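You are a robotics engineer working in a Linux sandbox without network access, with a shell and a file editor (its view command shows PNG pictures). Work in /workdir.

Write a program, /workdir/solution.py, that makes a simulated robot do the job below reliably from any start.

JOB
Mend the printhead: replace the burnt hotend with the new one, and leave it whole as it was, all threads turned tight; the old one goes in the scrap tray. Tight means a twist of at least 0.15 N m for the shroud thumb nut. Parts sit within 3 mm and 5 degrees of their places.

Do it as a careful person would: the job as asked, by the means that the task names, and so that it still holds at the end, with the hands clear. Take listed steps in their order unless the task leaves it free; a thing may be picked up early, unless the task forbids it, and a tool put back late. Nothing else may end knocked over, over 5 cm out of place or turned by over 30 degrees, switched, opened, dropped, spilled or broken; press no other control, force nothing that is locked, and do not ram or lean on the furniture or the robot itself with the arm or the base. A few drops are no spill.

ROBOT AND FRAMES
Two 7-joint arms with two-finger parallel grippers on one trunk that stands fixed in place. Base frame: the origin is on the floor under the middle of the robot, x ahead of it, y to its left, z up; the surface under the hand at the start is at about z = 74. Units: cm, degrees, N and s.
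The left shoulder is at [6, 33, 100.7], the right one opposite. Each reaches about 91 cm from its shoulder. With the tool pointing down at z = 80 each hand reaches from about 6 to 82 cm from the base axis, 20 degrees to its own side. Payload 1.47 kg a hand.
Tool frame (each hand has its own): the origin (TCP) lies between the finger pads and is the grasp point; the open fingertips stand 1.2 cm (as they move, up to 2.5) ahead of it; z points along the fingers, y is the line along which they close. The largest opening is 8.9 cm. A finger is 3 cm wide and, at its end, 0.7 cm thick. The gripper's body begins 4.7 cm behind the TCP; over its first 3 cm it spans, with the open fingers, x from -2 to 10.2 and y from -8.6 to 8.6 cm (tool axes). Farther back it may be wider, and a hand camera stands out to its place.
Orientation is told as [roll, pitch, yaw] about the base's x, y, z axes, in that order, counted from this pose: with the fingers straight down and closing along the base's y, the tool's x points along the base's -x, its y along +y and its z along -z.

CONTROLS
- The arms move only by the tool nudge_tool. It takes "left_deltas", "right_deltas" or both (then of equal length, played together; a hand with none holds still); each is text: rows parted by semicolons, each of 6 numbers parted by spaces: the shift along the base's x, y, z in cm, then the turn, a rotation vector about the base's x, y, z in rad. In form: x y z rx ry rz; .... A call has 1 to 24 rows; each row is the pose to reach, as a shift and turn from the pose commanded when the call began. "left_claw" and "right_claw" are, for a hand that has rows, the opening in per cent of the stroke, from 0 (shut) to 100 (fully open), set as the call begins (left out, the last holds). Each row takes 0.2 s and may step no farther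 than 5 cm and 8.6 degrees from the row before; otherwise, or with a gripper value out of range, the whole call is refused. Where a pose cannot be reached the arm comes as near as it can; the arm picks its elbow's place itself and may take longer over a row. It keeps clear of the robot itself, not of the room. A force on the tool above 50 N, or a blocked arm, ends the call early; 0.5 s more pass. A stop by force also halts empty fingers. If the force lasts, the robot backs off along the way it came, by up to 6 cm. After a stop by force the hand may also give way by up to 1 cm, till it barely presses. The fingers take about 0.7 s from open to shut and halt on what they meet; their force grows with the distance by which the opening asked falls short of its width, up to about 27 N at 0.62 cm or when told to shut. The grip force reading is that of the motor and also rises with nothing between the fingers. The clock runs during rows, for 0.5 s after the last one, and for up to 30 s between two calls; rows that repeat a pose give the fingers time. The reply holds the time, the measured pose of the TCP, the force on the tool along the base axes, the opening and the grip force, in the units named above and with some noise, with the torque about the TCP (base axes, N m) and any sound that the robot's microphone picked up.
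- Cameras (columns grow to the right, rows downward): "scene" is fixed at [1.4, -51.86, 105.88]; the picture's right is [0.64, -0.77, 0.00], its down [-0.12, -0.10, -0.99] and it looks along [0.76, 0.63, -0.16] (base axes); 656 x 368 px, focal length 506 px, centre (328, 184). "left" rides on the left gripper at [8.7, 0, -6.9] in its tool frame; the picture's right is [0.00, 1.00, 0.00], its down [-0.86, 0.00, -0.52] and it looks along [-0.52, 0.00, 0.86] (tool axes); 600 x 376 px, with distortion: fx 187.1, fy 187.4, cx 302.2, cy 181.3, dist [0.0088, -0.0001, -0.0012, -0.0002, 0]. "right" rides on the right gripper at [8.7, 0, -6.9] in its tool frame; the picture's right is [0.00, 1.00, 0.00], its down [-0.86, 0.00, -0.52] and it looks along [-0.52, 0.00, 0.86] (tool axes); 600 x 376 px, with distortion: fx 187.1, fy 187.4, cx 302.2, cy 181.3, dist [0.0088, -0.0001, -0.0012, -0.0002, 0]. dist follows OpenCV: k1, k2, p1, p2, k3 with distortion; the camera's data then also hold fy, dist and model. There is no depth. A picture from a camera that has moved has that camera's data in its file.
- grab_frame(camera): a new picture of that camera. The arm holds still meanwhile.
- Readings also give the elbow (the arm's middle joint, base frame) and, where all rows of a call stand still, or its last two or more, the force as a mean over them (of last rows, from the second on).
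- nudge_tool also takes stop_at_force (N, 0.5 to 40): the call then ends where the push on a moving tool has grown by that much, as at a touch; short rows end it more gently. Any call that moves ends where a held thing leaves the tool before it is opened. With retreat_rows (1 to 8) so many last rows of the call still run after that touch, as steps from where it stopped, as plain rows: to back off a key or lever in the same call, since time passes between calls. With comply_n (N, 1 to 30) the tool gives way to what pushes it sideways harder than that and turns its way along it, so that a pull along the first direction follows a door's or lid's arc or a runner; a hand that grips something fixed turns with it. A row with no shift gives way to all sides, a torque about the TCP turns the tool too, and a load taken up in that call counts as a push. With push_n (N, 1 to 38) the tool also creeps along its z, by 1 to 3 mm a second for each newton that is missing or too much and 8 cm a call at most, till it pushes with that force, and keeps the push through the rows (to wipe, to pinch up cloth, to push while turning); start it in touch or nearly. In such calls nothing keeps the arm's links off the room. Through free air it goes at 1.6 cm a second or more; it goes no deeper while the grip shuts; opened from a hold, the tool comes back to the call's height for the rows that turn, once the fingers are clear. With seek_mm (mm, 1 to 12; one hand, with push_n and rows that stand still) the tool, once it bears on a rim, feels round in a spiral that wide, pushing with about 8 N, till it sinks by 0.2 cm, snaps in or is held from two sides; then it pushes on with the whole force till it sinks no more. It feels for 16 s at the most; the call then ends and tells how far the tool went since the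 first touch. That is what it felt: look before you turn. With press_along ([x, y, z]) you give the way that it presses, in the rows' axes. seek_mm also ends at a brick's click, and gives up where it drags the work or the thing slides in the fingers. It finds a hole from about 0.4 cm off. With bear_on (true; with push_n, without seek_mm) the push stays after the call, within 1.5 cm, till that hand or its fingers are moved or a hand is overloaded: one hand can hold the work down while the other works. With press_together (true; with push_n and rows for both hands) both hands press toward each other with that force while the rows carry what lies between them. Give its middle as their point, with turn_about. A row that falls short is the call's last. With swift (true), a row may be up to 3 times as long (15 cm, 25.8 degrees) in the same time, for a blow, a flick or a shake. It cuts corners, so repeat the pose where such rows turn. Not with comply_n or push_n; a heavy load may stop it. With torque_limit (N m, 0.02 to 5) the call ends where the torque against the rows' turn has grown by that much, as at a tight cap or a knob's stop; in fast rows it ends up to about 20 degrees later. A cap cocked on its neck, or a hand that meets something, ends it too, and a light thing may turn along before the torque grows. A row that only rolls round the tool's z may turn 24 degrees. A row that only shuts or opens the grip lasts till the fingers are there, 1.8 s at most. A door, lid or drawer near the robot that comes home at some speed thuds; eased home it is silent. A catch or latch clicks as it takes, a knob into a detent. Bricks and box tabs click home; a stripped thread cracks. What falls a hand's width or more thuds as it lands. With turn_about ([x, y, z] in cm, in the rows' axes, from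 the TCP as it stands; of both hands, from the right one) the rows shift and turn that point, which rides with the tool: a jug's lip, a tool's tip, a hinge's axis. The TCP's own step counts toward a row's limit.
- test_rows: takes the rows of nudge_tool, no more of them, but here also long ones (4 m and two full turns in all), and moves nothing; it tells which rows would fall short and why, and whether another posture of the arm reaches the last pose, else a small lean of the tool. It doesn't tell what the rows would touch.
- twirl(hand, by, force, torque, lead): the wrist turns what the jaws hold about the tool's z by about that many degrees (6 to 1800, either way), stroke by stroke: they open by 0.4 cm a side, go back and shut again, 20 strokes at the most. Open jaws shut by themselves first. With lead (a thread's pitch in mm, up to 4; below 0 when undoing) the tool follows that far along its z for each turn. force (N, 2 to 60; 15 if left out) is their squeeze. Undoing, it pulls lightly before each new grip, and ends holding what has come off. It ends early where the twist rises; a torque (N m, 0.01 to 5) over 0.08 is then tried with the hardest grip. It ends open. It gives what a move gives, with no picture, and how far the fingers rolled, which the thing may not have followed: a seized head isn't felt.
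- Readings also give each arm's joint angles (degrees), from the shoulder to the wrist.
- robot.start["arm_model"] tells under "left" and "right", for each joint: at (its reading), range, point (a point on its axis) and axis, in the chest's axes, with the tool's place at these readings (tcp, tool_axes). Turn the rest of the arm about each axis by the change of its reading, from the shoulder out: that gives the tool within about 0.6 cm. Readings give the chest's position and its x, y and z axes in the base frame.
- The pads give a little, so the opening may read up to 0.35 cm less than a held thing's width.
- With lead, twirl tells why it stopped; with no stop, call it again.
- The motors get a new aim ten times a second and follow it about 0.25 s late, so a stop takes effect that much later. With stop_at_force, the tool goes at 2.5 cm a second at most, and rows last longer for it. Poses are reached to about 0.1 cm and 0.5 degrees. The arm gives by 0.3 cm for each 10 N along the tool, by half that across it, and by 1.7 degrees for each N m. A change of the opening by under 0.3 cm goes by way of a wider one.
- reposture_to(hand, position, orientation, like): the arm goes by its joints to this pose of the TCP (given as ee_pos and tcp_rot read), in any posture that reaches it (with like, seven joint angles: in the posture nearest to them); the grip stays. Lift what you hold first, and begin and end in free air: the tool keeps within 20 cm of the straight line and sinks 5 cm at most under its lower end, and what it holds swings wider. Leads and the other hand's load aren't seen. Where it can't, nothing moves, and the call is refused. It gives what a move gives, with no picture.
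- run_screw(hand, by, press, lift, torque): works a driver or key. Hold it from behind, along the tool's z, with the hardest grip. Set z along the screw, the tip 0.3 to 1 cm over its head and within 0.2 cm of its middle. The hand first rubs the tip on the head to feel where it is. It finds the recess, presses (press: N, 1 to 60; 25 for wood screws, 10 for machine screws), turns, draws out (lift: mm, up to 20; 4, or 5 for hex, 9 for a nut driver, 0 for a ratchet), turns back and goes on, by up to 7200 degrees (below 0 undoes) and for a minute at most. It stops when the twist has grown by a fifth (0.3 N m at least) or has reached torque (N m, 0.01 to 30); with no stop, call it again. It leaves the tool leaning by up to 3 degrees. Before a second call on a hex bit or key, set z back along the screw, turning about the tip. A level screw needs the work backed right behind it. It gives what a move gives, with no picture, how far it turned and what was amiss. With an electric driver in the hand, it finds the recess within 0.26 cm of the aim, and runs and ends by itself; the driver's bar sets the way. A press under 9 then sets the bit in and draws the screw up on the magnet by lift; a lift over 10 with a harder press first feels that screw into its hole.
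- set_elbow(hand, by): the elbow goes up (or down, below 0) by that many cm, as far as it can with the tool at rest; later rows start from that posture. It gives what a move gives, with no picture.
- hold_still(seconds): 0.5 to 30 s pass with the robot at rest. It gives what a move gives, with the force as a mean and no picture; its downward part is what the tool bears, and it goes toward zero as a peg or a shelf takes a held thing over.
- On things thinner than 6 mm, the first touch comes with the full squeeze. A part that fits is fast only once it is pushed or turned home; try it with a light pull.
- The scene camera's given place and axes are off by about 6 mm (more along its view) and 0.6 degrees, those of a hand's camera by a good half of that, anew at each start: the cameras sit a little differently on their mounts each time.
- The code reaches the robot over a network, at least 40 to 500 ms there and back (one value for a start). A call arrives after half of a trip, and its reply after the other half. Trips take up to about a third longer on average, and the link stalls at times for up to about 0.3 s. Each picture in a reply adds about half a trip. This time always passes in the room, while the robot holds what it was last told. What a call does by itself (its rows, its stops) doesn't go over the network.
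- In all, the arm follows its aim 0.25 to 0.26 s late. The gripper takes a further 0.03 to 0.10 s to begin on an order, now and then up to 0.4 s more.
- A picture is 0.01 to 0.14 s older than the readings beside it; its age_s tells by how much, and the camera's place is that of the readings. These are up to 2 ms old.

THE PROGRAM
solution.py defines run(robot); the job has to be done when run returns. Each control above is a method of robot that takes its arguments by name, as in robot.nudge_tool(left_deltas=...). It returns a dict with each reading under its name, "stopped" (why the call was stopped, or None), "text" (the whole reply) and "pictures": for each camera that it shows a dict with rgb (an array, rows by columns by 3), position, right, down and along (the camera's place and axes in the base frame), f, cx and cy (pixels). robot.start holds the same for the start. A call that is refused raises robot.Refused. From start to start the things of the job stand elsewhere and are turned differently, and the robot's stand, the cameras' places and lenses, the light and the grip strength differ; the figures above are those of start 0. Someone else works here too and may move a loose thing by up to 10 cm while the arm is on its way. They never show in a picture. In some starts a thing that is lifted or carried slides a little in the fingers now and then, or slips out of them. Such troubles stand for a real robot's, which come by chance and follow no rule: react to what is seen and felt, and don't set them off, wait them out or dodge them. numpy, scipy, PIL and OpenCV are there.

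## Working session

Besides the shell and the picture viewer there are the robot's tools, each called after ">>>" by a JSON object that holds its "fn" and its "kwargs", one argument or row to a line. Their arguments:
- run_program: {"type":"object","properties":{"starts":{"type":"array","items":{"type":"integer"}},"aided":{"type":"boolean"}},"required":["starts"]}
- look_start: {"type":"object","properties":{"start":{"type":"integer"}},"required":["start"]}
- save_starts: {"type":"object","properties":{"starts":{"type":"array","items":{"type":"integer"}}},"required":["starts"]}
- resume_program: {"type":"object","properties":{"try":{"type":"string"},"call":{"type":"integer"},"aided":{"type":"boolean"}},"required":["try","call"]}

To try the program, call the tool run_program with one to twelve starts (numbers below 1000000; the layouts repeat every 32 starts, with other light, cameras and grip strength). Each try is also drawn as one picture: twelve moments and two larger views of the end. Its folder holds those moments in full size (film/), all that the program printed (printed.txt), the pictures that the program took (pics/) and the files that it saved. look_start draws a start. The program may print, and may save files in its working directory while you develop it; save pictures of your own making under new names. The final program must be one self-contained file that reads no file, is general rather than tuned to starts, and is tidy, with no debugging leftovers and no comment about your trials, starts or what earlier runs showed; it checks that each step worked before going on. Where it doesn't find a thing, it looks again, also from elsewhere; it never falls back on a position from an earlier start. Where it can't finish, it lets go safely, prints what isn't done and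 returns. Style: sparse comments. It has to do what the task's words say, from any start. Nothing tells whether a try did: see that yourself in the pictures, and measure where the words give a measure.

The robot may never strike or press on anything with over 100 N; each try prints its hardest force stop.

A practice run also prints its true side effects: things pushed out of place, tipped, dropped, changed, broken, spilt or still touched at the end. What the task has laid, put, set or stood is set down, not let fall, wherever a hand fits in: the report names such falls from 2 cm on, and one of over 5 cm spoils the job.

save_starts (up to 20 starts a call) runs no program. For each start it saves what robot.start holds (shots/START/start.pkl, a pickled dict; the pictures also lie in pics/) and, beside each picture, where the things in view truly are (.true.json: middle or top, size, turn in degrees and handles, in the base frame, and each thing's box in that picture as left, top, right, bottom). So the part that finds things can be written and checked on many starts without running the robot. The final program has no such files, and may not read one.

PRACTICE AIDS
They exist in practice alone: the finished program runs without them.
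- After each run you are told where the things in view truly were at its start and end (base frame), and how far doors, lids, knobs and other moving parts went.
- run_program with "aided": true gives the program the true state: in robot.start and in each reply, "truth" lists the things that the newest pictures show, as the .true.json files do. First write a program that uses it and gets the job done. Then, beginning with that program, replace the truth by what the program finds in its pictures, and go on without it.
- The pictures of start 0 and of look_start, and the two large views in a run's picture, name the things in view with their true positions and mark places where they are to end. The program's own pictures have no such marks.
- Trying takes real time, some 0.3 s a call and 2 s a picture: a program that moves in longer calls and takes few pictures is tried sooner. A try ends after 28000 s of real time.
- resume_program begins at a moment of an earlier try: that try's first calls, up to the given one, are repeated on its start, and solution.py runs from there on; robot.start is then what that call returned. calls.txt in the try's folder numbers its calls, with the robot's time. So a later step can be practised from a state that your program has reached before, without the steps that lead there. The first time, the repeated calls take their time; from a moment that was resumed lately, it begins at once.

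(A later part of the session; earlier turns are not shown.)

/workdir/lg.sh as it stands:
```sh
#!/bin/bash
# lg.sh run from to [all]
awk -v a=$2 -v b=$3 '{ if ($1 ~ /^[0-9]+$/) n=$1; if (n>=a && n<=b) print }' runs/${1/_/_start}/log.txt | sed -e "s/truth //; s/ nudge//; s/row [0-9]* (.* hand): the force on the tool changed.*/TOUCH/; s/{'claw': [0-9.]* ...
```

```bash
cd /workdir; ./lg.sh 026_97 100 192 | grep -v "look " | grep -v -E "(nut|shroud) \[" | sed 's/ in tool.*//' | awk '!($1=="scrap"||$1=="burnt"||$1=="new") || seen[$0]++==0' | cut -c1-150
```

```text
 100  526.0 l 8 [65.83,10.58,83.34] y179.8 w 4.23 F [0.9,-0.3,-0.5] J7 22.5   
 101  528.3 l 9 [65.98,10.47,80.11] y179.8 w 4.23 F [-0.6,0.4,0.0] J7 22.6 {'force': 5.0}  
 102  529.1 l 1 [65.9,10.53,80.28] y179.8 w 4.23 F [-0.3,0.2,-0.6] J7 22.1   
 103  530.7 l 2 [65.9,10.55,80.26] y179.8 w 2.21 F [-0.3,-0.2,0.5] J7 22.1   
 104  533.3 l 10 [65.92,10.62,82.09] y179.9 w 2.21 F [0.4,-0.6,-0.7] J7 21.9 {'force': 12.0}  
 105  537.3 l 17 [54.46,0.02,79.94] y179.9 w 2.21 F [0.2,0.6,0.4] J7 37.1   
 106  539.1 l 6 [54.39,0.19,78.27] y179.9 w 2.21 F [0.1,-0.3,-1.2] J7 37.1 {'force': 3.0}  
 107  541.2 l 15 [54.33,0.21,77.37] y179.9 w 2.21 F [0.7,-0.4,-0.5] J7 37.2 {'force': 2.5}   TOUCH
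 108  542.4 l 2 [54.33,0.21,77.37] y179.9 w 3.41 F [-0.4,-0.7,0.5] J7 37.2   
 109  544.0 l 5 [54.46,0.35,81.83] y179.9 w 3.41 F [0.7,0.0,-0.2] J7 36.7   
     == plan cpu 0.6 ('burnt hotend','right','cost 1.3',(0,False,0,0),'to','[75.0,-13.28,75.5] y90.0',True)
     == take burnt hotend right (0,False,0,0) cost 1.3
 110  549.2 l 20 [35.88,29.85,99.82] y29.7 w 3.41 F [-0.9,-0.7,-0.4] J7 -138.9   
 111  550.2 l 2 [35.95,30.09,100.1] y30.2 w 3.41 F [0.0,0.3,-0.7] J7 -139.0   
 112  555.1 r 20 [54.27,0.35,82.81] y179.7 w 5.21 F [-0.5,-1.5,0.1] J7 20.0   
 113  556.1 r 2 [54.45,0.23,81.94] y-180.0 w 5.21 F [-0.5,0.6,0.3] J7 19.2   
   burnt hotend [54.6,0.2,75.1] -90.0 0 [74.0,76.2]
   fit grey [55.1,0.18,75.1] y-0.5 moved [0.17,-0.03,0.0] score 0.84
 115  557.5 r 3 [54.41,0.15,80.25] y179.4 w 4.2 F [-0.1,0.3,0.5] J7 18.3   
 116  559.9 r 9 [54.57,0.14,77.34] y179.4 w 4.2 F [-0.8,0.1,-0.3] J7 17.3 {'force': 5.0}  
 117  561.2 r 2 [54.57,0.14,77.36] y179.4 w 2.2 F [0.0,0.4,0.2] J7 17.3   
 118  566.1 r 20 [72.89,-12.66,81.25] y99.2 w 2.2 F [-0.2,1.0,-0.2] J7 83.1   
 119  567.5 r 4 [75.03,-14.17,81.26] y90.1 w 2.2 F [0.8,0.2,-0.3] J7 94.4   
 120  568.6 r 2 [75.02,-14.16,81.27] y89.7 w 3.7 F [-0.4,-0.4,0.5] J7 94.9   
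PRINT Trying again: DROP burnt hotend at [8.6,-25.2,5.0].
 121  571.0 r 9 [72.51,-21.47,87.6] y70.4 t[0.0,-21.9] w 8.89 F [-0.4,0.7,-0.3] J7 86.7   
   burnt hotend [75.0,-15.3,75.5] -179.0 0 [74.4,76.6]
   scrap tray [76.6,-12.5,75.4] -91.0 0 [74.0,76.8]
 123  573.0 r 6 [74.52,-16.93,83.26] y69.9 t[0.3,-22.3] w 8.89 F [0.1,-0.6,0.4] J7 90.6   
 125  577.7 r 20 [74.37,-15.73,83.17] y-160.5 t[-2.7,2.0] w 8.89 F [-0.1,-0.4,0.4] J7 -17.5   
 126  579.5 r 6 [74.31,-15.59,83.34] y-140.1 w 8.89 F [0.8,0.1,0.3] J7 -34.0   
 128  584.3 r 20 [73.23,-14.06,83.13] y-20.0 t[-0.2,-21.6] w 8.89 F [0.0,-0.4,0.3] J7 -135.5   
 129  585.0 r 1 [73.26,-14.19,83.15] y-20.1 t[-0.2,-22.3] w 8.89 F [0.2,0.0,-0.6] J7 -134.9   
   fit grey [74.67,-15.21,75.5] y87.7 moved [-0.02,-0.05,0.0] score 0.72
   fit grey [74.61,-15.18,75.62] y88.7 t[-44.9,5.2] moved [-0.08,-0.08,0.1] score 0.74
     == recognise cpu 2.5 ([74.67,-15.21,75.5],'x',[0.04,1.0,0.0],'z',[0.0,0.0,1.0])
     == plan cpu 0.3 ('burnt hotend','right','cost 5.4',(0,False,0,0),'to','[75.0,-13.28,75.5] y90.0',True)
     == take burnt hotend right (0,False,0,0) cost 5.4
 131  592.0 r 15 [74.6,-15.76,82.19] y-92.2 w 4.22 F [0.7,0.7,-0.4] J7 -79.9   
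   fit grey [74.87,-15.13,75.5] y92.1 moved [0.2,0.08,0.0] score 0.89
 133  593.5 r 3 [74.96,-15.71,80.82] y-88.1 w 3.21 F [-0.2,-0.8,0.8] J7 -83.8   
 134  595.9 r 9 [74.79,-15.9,78.46] y-88.1 w 3.21 F [0.6,0.2,0.5] J7 -84.2 {'force': 5.0}  TOUCH
 135  596.8 r 2 [74.75,-15.84,78.49] y-88.1 w 3.21 F [1.2,0.5,0.1] J7 -84.2   
 136  598.4 r 5 [74.91,-15.85,82.91] y-88.1 w 3.21 F [0.4,1.0,0.3] J7 -83.4   
PRINT Trying again: the fingers did not get hold of the burnt hotend.
 137  601.4 r 12 [72.87,-14.31,89.53] y-19.9 w 8.89 F [0.3,0.5,-0.3] J7 -146.1   
   burnt hotend [75.0,-15.2,75.5] -179.0 0 [74.4,76.6]
   scrap tray [76.6,-12.4,75.4] -91.0 0 [74.0,76.8]
 139  603.3 r 6 [73.04,-15.04,83.0] y-19.8 t[0.2,-22.0] w 8.89 F [-0.2,0.0,-0.2] J7 -136.1   
 141  607.7 r 18 [74.57,-16.49,83.41] y-109.9 w 8.89 F [-0.6,-0.1,0.9] J7 -63.4   
 143  611.4 r 15 [74.03,-15.18,83.33] y159.8 w 8.89 F [0.2,-0.6,1.1] J7 23.3   
   fit grey [74.99,-15.18,75.5] y95.8 moved [0.09,-0.03,0.0] score 0.70
   fit grey [74.82,-15.09,75.73] y90.2 t[25.3,6.1] moved [0.03,-0.01,0.04] score 0.73
     == recognise cpu 2.2 ([74.99,-15.18,75.5],'x',[-0.1,0.99,0.0],'z',[0.0,0.0,1.0])
     == plan cpu 0.3 ('burnt hotend','right','cost 4.5',(0,False,0,0),'to','[75.0,-13.28,75.5] y90.0',True)
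     == take burnt hotend right (0,False,0,0) cost 4.5
 145  617.4 r 12 [75.06,-15.76,82.21] y95.6 w 5.29 F [-0.5,0.5,-0.2] J7 87.3   
   fit grey [74.97,-15.25,75.5] y90.7 moved [-0.02,-0.07,0.0] score 0.85
 147  618.8 r 3 [74.89,-15.88,80.83] y90.8 w 4.28 F [-0.1,-0.8,0.2] J7 90.8   
 148  621.3 r 9 [75.09,-15.86,78.38] y90.8 w 4.28 F [-1.0,0.2,0.7] J7 91.0 {'force': 5.0}  TOUCH
 149  622.3 r 2 [75.08,-15.86,78.39] y90.8 w 4.28 F [0.5,-0.1,0.5] J7 90.9   
 150  623.9 r 5 [75.06,-15.93,82.81] y90.8 w 4.28 F [-0.1,-0.8,-0.2] J7 91.7   
PRINT Trying again: the fingers did not get hold of the burnt hotend.
 151  626.4 r 9 [72.45,-22.11,87.61] y70.1 t[-0.1,-21.8] w 8.81 F [0.3,-0.2,-0.2] J7 87.7   
 153  628.3 r 6 [74.37,-16.76,83.15] y70.1 t[0.3,-22.2] w 8.81 F [1.0,0.4,0.1] J7 91.1   
 155  633.0 r 20 [74.46,-15.77,83.36] y-160.4 t[-2.4,2.1] w 8.89 F [-0.4,0.1,0.1] J7 -16.0   
 156  634.6 r 5 [74.28,-15.52,83.26] y-140.1 w 8.83 F [-0.4,-0.1,-0.1] J7 -32.7   
 158  639.4 r 20 [73.23,-14.13,83.12] y-20.1 t[0.1,-21.7] w 8.83 F [0.7,0.1,-1.0] J7 -132.7   
 159  640.1 r 1 [73.19,-14.04,83.15] y-20.1 t[0.1,-22.4] w 8.89 F [0.0,0.0,-0.8] J7 -131.8   
   fit grey [74.7,-15.12,75.5] y87.7 moved [-0.03,-0.05,0.0] score 0.72
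   fit grey [74.67,-15.37,75.8] y-90.6 t[47.8,-13.9] moved [-0.1,-0.02,-0.04] score 0.74
     == recognise cpu 2.1 ([74.7,-15.12,75.5],'x',[0.04,1.0,0.0],'z',[0.0,0.0,1.0])
     == plan cpu 0.3 ('burnt hotend','right','cost 3.2',(0,True,14,0),'to','[59.51,-14.85,75.1] y87.7',False)
     == take burnt hotend right (0,True,14,0) cost 3.2
 161  647.4 r 20 [74.27,-15.21,81.99] y-154.1 t[3.1,3.4] w 8.89 F [-0.7,0.4,-0.8] J7 -20.7   
 162  649.2 r 6 [74.49,-15.39,81.51] y177.8 t[-0.1,1.3] w 8.85 F [-0.3,0.3,0.4] J7 6.3   
   fit grey [74.76,-15.08,75.5] y88.2 moved [0.06,0.04,0.0] score 0.66
 164  650.5 r 3 [74.66,-15.35,80.07] y178.4 w 8.43 F [-0.2,0.4,0.7] J7 6.1   
 165  652.9 r 9 [74.65,-15.45,77.01] y178.4 w 8.43 F [-0.4,-0.4,-0.3] J7 5.8 {'force': 5.0}  
 166  658.7 r 2 [74.64,-15.45,77.05] y178.4 w 6.72 F [-0.3,-0.2,-0.9] J7 5.7   
 167  662.9 r 18 [59.02,-15.1,79.13] y177.7 t[0.2,13.9] w 6.72 F [0.1,0.0,-1.0] J7 3.1   
 168  665.1 r 6 [59.03,-15.08,77.61] y177.7 t[0.1,13.9] w 6.72 F [-0.3,0.8,0.7] J7 2.0 {'force': 3.0}  TOUCH
 169  666.3 r 2 [59.03,-15.08,77.61] y177.7 t[0.1,13.9] w 7.99 F [0.0,-0.2,-0.9] J7 2.0   
 170  667.9 r 5 [58.98,-15.06,82.22] y177.7 t[0.1,14.1] w 7.99 F [-0.3,0.0,0.5] J7 6.0   
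     == plan cpu 0.3 ('burnt hotend','right','cost 1.1',(0,False,0,0),'to','[75.0,-13.28,75.5] y90.0',True)
     == take burnt hotend right (0,False,0,0) cost 1.1
 171  672.4 r 17 [59.55,-15.35,81.84] y-92.5 w 5.24 F [0.0,0.1,-0.2] J7 -78.1   
   burnt hotend [59.3,-14.8,75.5] 177.0 0 [74.4,76.6]
   scrap tray [61.7,-12.0,75.4] -92.0 0 [74.0,76.8]
   fit grey [59.07,-14.86,75.1] y86.0 moved [-0.43,-0.06,0.0] score 0.87
 173  673.7 r 3 [59.02,-15.55,80.28] y-93.9 w 4.23 F [0.1,0.0,0.2] J7 -77.2   
 174  675.5 r 9 [59.06,-15.52,79.18] y-93.9 w 4.28 F [0.0,-0.4,1.2] J7 -77.4 {'force': 5.0}  TOUCH
 175  676.5 r 2 [59.06,-15.52,79.18] y-93.9 w 4.28 F [-0.1,0.5,0.4] J7 -77.4   
 176  678.0 r 5 [58.95,-15.48,83.59] y-93.9 w 4.23 F [0.1,-0.4,0.8] J7 -75.7   
PRINT Trying again: the fingers did not get hold of the burnt hotend.
 177  681.2 r 13 [57.19,-14.13,89.5] y-20.1 w 8.89 F [0.4,0.8,-0.2] J7 -141.4   
 179  683.1 r 6 [60.14,-15.51,83.31] y-20.1 w 8.89 F [0.2,-0.2,0.0] J7 -146.0   
   new hotend [55.6,-6.6,75.1] 178.0 0 [74.0,76.2]
 181  686.9 r 15 [58.68,-16.13,83.35] y-109.7 w 8.89 F [-1.1,0.2,0.1] J7 -62.0   
 183  690.6 r 15 [58.21,-14.77,83.36] y159.9 w 8.89 F [1.0,0.1,0.1] J7 22.1   
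   fit grey [59.11,-14.85,75.1] y88.3 moved [0.05,-0.01,0.0] score 0.79
   fit grey [59.14,-14.86,75.16] y85.2 t[-22.6,-7.8] moved [0.05,-0.04,-0.05] score 0.82
     == recognise cpu 2.1 ([59.11,-14.85,75.1],'x',[0.03,1.0,0.0],'z',[0.0,0.0,1.0])
     == plan cpu 0.4 ('burnt hotend','right','cost 1.6',(0,False,0,0),'to','[75.0,-13.28,75.5] y90.0',True)
     == take burnt hotend right (0,False,0,0) cost 1.6
 185  696.6 r 12 [59.03,-15.43,81.95] y88.1 w 5.19 F [-0.6,-0.1,-1.1] J7 85.3   
   fit grey [59.19,-14.66,75.1] y86.2 moved [0.08,0.19,0.0] score 0.90
 187  698.0 r 3 [59.14,-15.33,80.3] y86.2 w 4.19 F [1.0,0.9,-0.3] J7 86.3   
 188  699.7 r 9 [59.3,-15.13,79.19] y86.3 w 4.19 F [0.1,-0.4,0.6] J7 86.0 {'force': 5.0}  TOUCH
 189  700.6 r 2 [59.29,-15.14,79.19] y86.2 w 4.19 F [0.0,-0.7,0.3] J7 86.0   
 190  702.2 r 5 [59.29,-15.21,83.64] y86.2 w 4.19 F [-0.2,0.3,1.0] J7 88.3   
PRINT Trying again: the fingers did not get hold of the burnt hotend.
 191  705.4 r 13 [61.09,-15.4,89.57] y160.2 w 8.82 F [0.3,-0.2,0.6] J7 22.8   
   scrap tray [61.8,-12.0,75.4] -92.0 0 [74.0,76.8]
```

```bash
cd /workdir && wc -l src/*.py && cat src/a_head.py src/b_view.py src/c_fit.py
```

```text
  106 src/a_head.py
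  153 src/b_view.py
  121 src/c_fit.py
  161 src/d_hand.py
  262 src/e_scene.py
  355 src/f_handling.py
  265 src/g_job.py
 1423 total
"""Replace the printhead's burnt hotend: take the head apart, swap the hotend, put it together again."""
from collections import namedtuple
from contextlib import suppress
from functools import lru_cache
from itertools import combinations, islice, permutations, product

import cv2
import numpy as np
from scipy.optimize import least_squares
from scipy.spatial.transform import Rotation

BENCH = 74.0
UP = np.array([0.0, 0.0, 1.0])
TOOL_DOWN = np.diag([-1.0, 1.0, -1.0])

# Heights over the bench and sizes of the printhead, cm.
STUD_SPAN = 4.8
STUD_TOP = 6.55
EAR_TOP = 5.5
HOTEND_AXIS = 4.0
THREAD_LENGTH = 0.48
THREAD_PITCH_MM = 0.8
THREAD_DEGREES = 2160
TIGHT = 0.22
TRAY_FLOOR = 0.4
CARD_LEAN = 28
CARD_WIDTH = 42.0


class Trouble(Exception):
    """A step did not work out, and may be tried again."""


class FallsShort(Trouble):
    """An arm does not get to where it is sent."""


class GiveUp(Exception):
    """The job cannot be finished."""


class Pose(namedtuple("Pose", "p R")):
    def apply(self, points):
        return self.p + np.asarray(points, float) @ self.R.T

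    def local(self, points):
        return (np.asarray(points, float) - self.p) @ self.R

    def times(self, other):
        return Pose(self.apply(other.p), self.R @ other.R)

    def inverse(self):
        return Pose(-self.R.T @ self.p, self.R.T)

    def shifted(self, by):
        return Pose(self.p + np.asarray(by, float), self.R)


def turn(axis, degrees):
    return Rotation.from_euler(axis, degrees, degrees=True).as_matrix()


def angle_between(a, b):
    return np.degrees(Rotation.from_matrix(a @ b.T).magnitude())


def heading(vector):
    return np.degrees(np.arctan2(vector[1], vector[0]))


def wrap(degrees):
    return (degrees + 180) % 360 - 180


def unit(vector):
    return vector / max(np.linalg.norm(vector), 1e-9)


def flat_distance(a, b):
    return np.linalg.norm(np.asarray(a)[..., :2] - np.asarray(b)[..., :2], axis=-1)


def ramp(value, low, high):
    return np.clip((value - low) / (high - low), 0, 1)


def grid(*axes):
    return np.stack(np.meshgrid(*axes, indexing="ij"), -1)


def box(xs, ys, zs):
    return grid(xs, ys, zs).reshape(-1, 3).astype(float)


def filled(xs, ys, zs, spacing=0.8):
    return grid(*(np.linspace(a, b, int(abs(b - a) / spacing) + 2) for a, b in (xs, ys, zs))).reshape(-1, 3)


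def tool_axes(yaw, pitch=0.0):
    return turn("z", yaw) @ turn("y", pitch) @ TOOL_DOWN


def fingertip_reach(width):
    return np.interp(width, [0, 1.9, 3.1, 4.4, 6.2, 8.85], [2.45, 2.52, 2.5, 2.36, 2.07, 1.22])


# ---------------------------------------------------------------- pictures

class View:
    """A hand camera's picture, with its geometry and soft masks of the job's colours."""

    def __init__(self, picture, mount, width):
        self.data = picture
        self.mount = mount
        self.width = width
        self.rgb = np.asarray(picture["rgb"], np.float32)
        u, _, v = np.linalg.svd(np.array([picture["right"], picture["down"], picture["along"]], float).T)
        self.nominal = Pose(np.array(picture["position"], float), u @ v)
        self.focal = np.array([picture["f"], picture.get("fy", picture["f"])], float)
        self.centre = np.array([picture["cx"], picture["cy"]], float)
        self.dist = np.array(picture.get("dist", np.zeros(5)), float)
        self.size = np.array(self.rgb.shape[1::-1])
        self.masks = self._colours()

    def camera(self, mount=None):
        mount = self.mount if mount is None else mount
        return self.nominal.times(Pose(mount[:3], Rotation.from_rotvec(mount[3:6]).as_matrix()))

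    def tool(self):
        axes = np.array([[0, -0.8568, -0.5157], [1, 0, 0], [0, -0.5157, 0.8568]])
        return self.nominal.times(Pose(np.array([8.7, 0, -6.9]), axes).inverse())

    def project(self, points, camera=None):
        q = (camera or self.camera()).local(points)
        depth = np.maximum(q[..., 2], 0.05)
        x, y = q[..., 0] / depth, q[..., 1] / depth
        k1, k2, p1, p2, _ = self.dist
        r = np.minimum(x * x + y * y, 6)
        gain = 1 + r * (k1 + r * k2)
        bent = np.stack([x * gain + 2 * p1 * x * y + p2 * (r + 2 * x * x),
                         y * gain + p1 * (r + 2 * y * y) + 2 * p2 * x * y], -1)
        return np.clip(bent * self.focal + self.centre, -5000, 5000)

    def ray(self, pixel):
        plain = cv2.undistortPoints(((np.asarray(pixel, float) - self.centre) / self.focal).reshape(1, 1, 2),
                                    np.eye(3), self.dist).ravel()
        return unit(self.camera().R @ [plain[0], plain[1], 1])

    def on_plane(self, pixel, z):
        origin, ray = self.camera().p, self.ray(pixel)
        return origin + ray * (z - origin[2]) / min(ray[2], -1e-3)

    def sample(self, image, points):
        pixels = self.project(points).astype(np.float32)
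        if pixels.ndim == 2:
            return cv2.remap(image, pixels[None, :, 0], pixels[None, :, 1], cv2.INTER_LINEAR)[0]
        return cv2.remap(image, pixels[..., 0], pixels[..., 1], cv2.INTER_LINEAR)

    def covered(self, solids):
        """1 where any of some convex solids, given by their corners, would show."""
        mask = np.zeros(self.rgb.shape[:2], np.float32)
        for corners in solids:
            cv2.fillConvexPoly(mask, cv2.convexHull(self.project(corners).astype(np.int32)), 1)
        return mask

    def hide(self, solids):
        shown = 1 - cv2.dilate(self.covered(solids), np.ones((5, 5)))
        self.masks.update({name: mask * shown for name, mask in self.masks.items() if name != "light"})

    def _open_pixels(self):
        """1 where the hand's own fingers and body do not hide the scene."""
        tip, half = fingertip_reach(self.width), self.width / 2
        solids = [box((-2, 2), (-5.5, 5.5), (-7, -4.2))]
        for side in (-1, 1):
            solids.append(box((-1.6, 1.6), (side * (half - 0.08), side * (half + 0.85)), (tip - 5.5, tip + 0.1)))
            solids.append(box((-1.6, 1.6), (side * half, side * (half + 1.4)), (tip - 5.5, tip - 1.8)))
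            solids.append(np.vstack([box((-1.9, 1.9), (side * half, side * (half + 2.2)), (tip - 5.5, tip - 4.2)),
                                     box((-1.9, 1.9), (side * 1.5, side * 7), (-7, -6))]))
        return 1 - self.covered(map(self.tool().apply, solids))

    def _colours(self):
        smooth = cv2.GaussianBlur(self.rgb, (0, 0), 0.6) + 4
        red, green, blue = np.log(smooth).transpose(2, 0, 1)
        chroma = np.dstack([red - green, blue - green, np.log(smooth.mean(-1))])
        clear = self._open_pixels()
        spots = grid(np.arange(44, 80, 0.7), np.arange(-22, 36, 0.7), [BENCH])[:, :, 0]
        found = self.sample(chroma, spots)[self.sample(clear, spots) > 0.9]
        found = found[(abs(found[:, 0] - 0.28) < 0.22) & (abs(found[:, 1] + 0.33) < 0.27)]
        bench = np.median(found, 0) if len(found) > 50 else np.array([0.24, -0.29, np.median(chroma[..., 2])])
        u, v, light = (chroma - bench.astype(np.float32)).transpose(2, 0, 1)
        lit = ramp(smooth.max(-1), 16, 24)
        warm = u + 0.3 * v
        plain = np.hypot(u + 0.24, v - 0.29)
        hue = np.expm1(v - 0.29) / np.maximum(np.expm1(u + 0.24), 0.05)
        masks = {
            "green": ramp(np.minimum(-u - 0.2, 0.2 - v + 0.5 * (-u - 0.4)), 0.03, 0.2) * lit,
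            "blue": ramp(np.minimum(v - 0.38, -u - 0.15), 0.03, 0.2) * lit,
            "red": ramp(u, 0.1, 0.4) * ramp(hue, -0.62, -0.45) * lit,
            "orange": ramp(warm, 0.05, 0.15) * ramp(-hue, 0.4, 0.55) * lit,
            "yellow": ramp(-v - 1.2 * u, 0.25, 0.4) * ramp(-abs(u), -0.3, -0.2) * lit,
            "white": ramp(-plain, -0.25, -0.17) * ramp(light, -0.35, 0.05),
            "grey": np.maximum(ramp(-light, 0.1, 0.45) * ramp(-plain, -0.3, -0.2),
                               ramp(-light, 0.9, 1.2) * ramp(-plain, -0.75, -0.6)),
            "bench": ramp(-abs(warm), -0.12, -0.08) * ramp(-abs(v + 0.08), -0.36, -0.28) * ramp(light, -1.0, -0.8),
        }
        # The tray tints what lies in it, so there anything that is not yellow counts as grey.
        tray = cv2.morphologyEx(masks["yellow"] * clear, cv2.MORPH_OPEN, np.ones((3, 3)))
        tray = np.maximum(cv2.morphologyEx(tray, cv2.MORPH_CLOSE, np.ones((45, 45))), masks["yellow"])
        grey = np.maximum(masks["grey"], (tray - masks["yellow"]) * ramp(-light, 0, 0.3))
        masks["grey"] = cv2.morphologyEx(grey * clear, cv2.MORPH_CLOSE, np.ones((5, 5)))
        masks["yellow"] = tray
        masks = {name: mask.astype(np.float32) * clear for name, mask in masks.items()}
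        masks["clear"] = clear
        masks["light"] = light
        return masks

    def blobs(self, colour, least):
        """(pixel, area) of each patch of a colour that has at least so many pixels."""
        mask = cv2.morphologyEx((self.masks[colour] > 0.5).astype(np.uint8), cv2.MORPH_CLOSE, np.ones((3, 3)))
        count, _, stats, middles = cv2.connectedComponentsWithStats(mask)
        return [(middles[i], stats[i, cv2.CC_STAT_AREA]) for i in range(1, count) if stats[i, cv2.CC_STAT_AREA] >= least]

    def stripes(self, plane):
        """Strength and direction (as a doubled angle) of fine stripes that fill patches of a grid of points."""
        light = self.sample(self.masks["light"], plane)
        dx, dy = np.gradient(light - cv2.GaussianBlur(light, (0, 0), 1))
        field = cv2.GaussianBlur(np.dstack([dx * dx - dy * dy, 2 * dx * dy]), (0, 0), 2)
        size = np.linalg.norm(field, axis=2) + 1e-12
        shown = self.sample(self.masks["clear"] * (self.masks["red"] < 0.5), plane)
        return field * (cv2.erode(size ** 0.25 * shown, np.ones((17, 17)), borderValue=0) / size)[..., None]

    def disc(self, guess, kind):
        """Pixel of the middle of the fan's hub or of a nut's insert near a guessed place, or None."""
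        if kind == "hub":
            radius, image = 0.78, self.rgb.mean(-1)
        else:
            radius, image = 0.43, self.rgb @ np.float32([2, -1, -1])
        angles = np.arange(32) * np.pi / 16
        spokes = np.stack([np.cos(angles), np.sin(angles), 0 * angles], 1)
        radii = radius + np.arange(-0.28, 0.29, 0.01)
        middle = np.array(guess, float)
        for _ in range(5):
            profiles = cv2.GaussianBlur(self.sample(image, middle + spokes[:, None] * radii[:, None]), (21, 1), 4)
            edge = radii[np.gradient(profiles, axis=1).argmin(1)]
            circle = least_squares(lambda x: (spokes + UP) @ x - edge, [0, 0, radius], loss="cauchy", f_scale=0.03)
            middle[:2] += circle.x[:2]
        on_circle = (abs(circle.fun) < 0.06) * self.sample(self.masks["clear"], middle + spokes * radius)
        bright = kind != "hub" or self.sample(self.masks["light"], middle + spokes * 0.4).mean() > -0.6
        return self.project(middle) if bright and on_circle.mean() > 0.78 and abs(circle.x[2] - radius) < 0.1 else None


def triangulate(sights):
    """The point nearest to the rays of (view, pixel) pairs, and its worst distance from them."""
    origins = [view.camera().p for view, _ in sights]
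    across = [np.eye(3) - np.outer(ray, ray) for ray in (view.ray(pixel) for view, pixel in sights)]
    point = np.linalg.lstsq(np.vstack(across), np.concatenate([a @ o for a, o in zip(across, origins)]), rcond=None)[0]
    return point, max(np.linalg.norm(a @ (point - o)) for a, o in zip(across, origins))




# ---------------------------------------------------------------- shapes

def cylinder(radius, low, high, axis=2, at=(0, 0)):
    angles = np.arange(14) * np.pi / 7
    points = [(at[0] + radius * np.cos(a), at[1] + radius * np.sin(a), h) for a in angles for h in (low, high)]
    return np.roll(points, axis - 2, axis=1)


class Shape:
    """Convex, coloured pieces stacked along one axis. Rests are its ways of lying: turns about its y."""

    def __init__(self, axis, pieces, rests=(0,)):
        self.axis = axis
        self.pieces = pieces
        self.rests = rests
        self.colours = list(dict.fromkeys(colour for colour, _ in pieces if colour))
        self.corners = np.vstack([points for _, points in pieces])
        self.boxes = [(points.min(0), points.max(0)) for _, points in pieces if np.ptp(points, axis=0).all()]
        self.points = np.vstack([filled(*zip(low, high)) for low, high in self.boxes])
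        self.area = np.prod(np.ptp(self.corners, axis=0)[:2])

    def on_bench(self, point, axes):
        return Pose(np.array([point[0], point[1], BENCH - (self.corners @ axes.T)[:, 2].min()]), axes)

    def lying(self, point, yaw, rest=0):
        return self.on_bench(point, turn("z", yaw) @ turn("y", -rest))

    def draw(self, view, pose, pixels, softness, grow):
        camera = view.camera()
        eye = pose.local(camera.p)[self.axis]
        layers = np.zeros((len(self.colours), len(pixels)))
        for colour, points in sorted(self.pieces, key=lambda piece: -self._gap(piece[1], eye)):
            corners = view.project(pose.apply(points), camera)
            outline = corners[cv2.convexHull(corners.astype(np.float32), returnPoints=False).ravel()]
            edges = np.roll(outline, -1, 0) - outline
            normals = edges[:, ::-1] * [1, -1] / (np.linalg.norm(edges, axis=1)[:, None] + 1e-9)
            outside = (normals @ pixels.T - (normals * outline).sum(1)[:, None]).max(0) - (grow if colour else 0)
            cover = 0.5 - 0.5 * np.tanh(0.85 * outside / softness)
            layers *= 1 - cover
            if colour:
                layers[self.colours.index(colour)] += cover
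        return layers

    def _gap(self, points, eye):
        along = points[:, self.axis]
        return max(along.min() - eye, eye - along.max(), 0)


def hotend_shape(fins, block):
    return Shape(0, [(None, cylinder(0.3, -3.5, -2.85, 0)), (block, box((-2.85, -1.7), (-0.8, 0.8), (-0.8, 0.8))),
                     (fins, box((-1.4, 1.4), (-1.1, 1.1), (-1.1, 1.1))), (fins, cylinder(0.55, 1.4, 2.15, 0)),
                     (fins, cylinder(0.8, 2.15, 2.55, 0))])


NEW_HOTEND = hotend_shape("red", "blue")
BURNT_HOTEND = hotend_shape("grey", "grey")
NUT = Shape(2, [("green", cylinder(0.62, -0.85, -0.55)), ("green", cylinder(1.08, -0.55, 0.85)),
                (None, cylinder(0.43, 0.85, 0.85)), (None, cylinder(0.3, -0.85, -0.85))], (0, 90, 180))
SHROUD = Shape(2, [("orange", box((-2.3, 2.3), (-2.3, -2.0), (-1.4, 0.1))),
                   ("orange", box((-2.3, 2.3), (2.0, 2.3), (-1.4, 0.1))),
                   ("orange", box((-2.3, 2.3), (-2.3, 2.3), (0.1, 0.4))),
                   ("orange", box((-0.88, 0.88), (-5.7, 5.7), (0.1, 0.4))),
                   (None, cylinder(1.8, 0.09, 0.09)), (None, box((-2, 2), (-2, 2), (0.4, 1.4)))], (0, 90, 180))
TRAY = Shape(2, [("yellow", box((-6.4, 6.4), (-4.9, 4.9), (-1.4, 1.4)))])


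class Outline:
    """What a picture shows of a shape's colours round the place where it is expected."""

    def __init__(self, shape, view, pose, blur):
        self.shape, self.view = shape, view
        self.softness = np.hypot(blur, 0.6)
        corners = view.project(pose.apply(shape.corners))
        margin = 4 + 3.5 * blur
        low = np.clip(corners.min(0) - margin, 0, view.size - 1).astype(int)
        high = np.clip(corners.max(0) + margin, 0, view.size - 1).astype(int) + 1
        step = max(1, round(np.sqrt(np.prod(high - low) / 3000) * (1 + 0.2 * blur)))
        self.pixels = grid(np.arange(low[0], high[0], step), np.arange(low[1], high[1], step)).reshape(-1, 2)
        at = self.pixels[:, 1], self.pixels[:, 0]
        clear = cv2.GaussianBlur(view.masks["clear"], (0, 0), blur)[at]
        self.seen = np.array([cv2.GaussianBlur(view.masks[c], (0, 0), blur)[at] for c in shape.colours])
        self.seen /= np.maximum(clear, 0.05)
        # Where neither the bench nor the shape shows, something else may be hiding it.
        known = cv2.dilate(sum(view.masks[c] for c in ["bench"] + shape.colours), np.ones((3, 3)))[at]
        self.weight = view.masks["clear"][at] * (0.4 + 0.6 * ramp(known, 0.2, 0.6))
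        self.scale = 12 * step * np.sqrt(self.softness / (np.ptp(corners, axis=0).sum() + 1))

    def misfit(self, pose, grow):
        drawn = self.shape.draw(self.view, pose, self.pixels, self.softness, grow)
        return ((drawn - self.seen) * self.weight * self.scale).ravel()

    def overlap(self, pose):
        drawn = self.shape.draw(self.view, pose, self.pixels, self.softness, 0.3)
        weight = self.weight * np.where(drawn.sum(0) > 0.02, 1, 0.5)
        return (np.minimum(drawn, self.seen) * weight).sum() / ((np.maximum(drawn, self.seen) * weight).sum() + 10)


def fit(shape, views, start, spread, axes=np.eye(3), blurs=(2.5, 0.8)):
    """The pose near start that matches the views best, and how well (0 to 1).

    spread: how far it may be expected to be off, along the axes in cm and about them in degrees.
    """
    spread = np.array(spread, float)
    free = spread > 0

    def posed(values):
        change = np.zeros(6)
        change[free] = values[1:] * spread[free]
        spin = Rotation.from_rotvec(axes @ np.radians(change[3:])).as_matrix()
        return Pose(start.p + axes @ change[:3], spin @ start.R)

    values = np.zeros(1 + free.sum())
    for blur in blurs:
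        outlines = [Outline(shape, view, posed(values), blur) for view in views]
        values = least_squares(
            lambda x: np.concatenate([o.misfit(posed(x), 0.3 + 0.6 * x[0]) for o in outlines] + [x]),
            values, x_scale="jac", ftol=2e-3, max_nfev=12).x
    pose = posed(values)
    return pose, np.mean([outline.overlap(pose) for outline in outlines])
```

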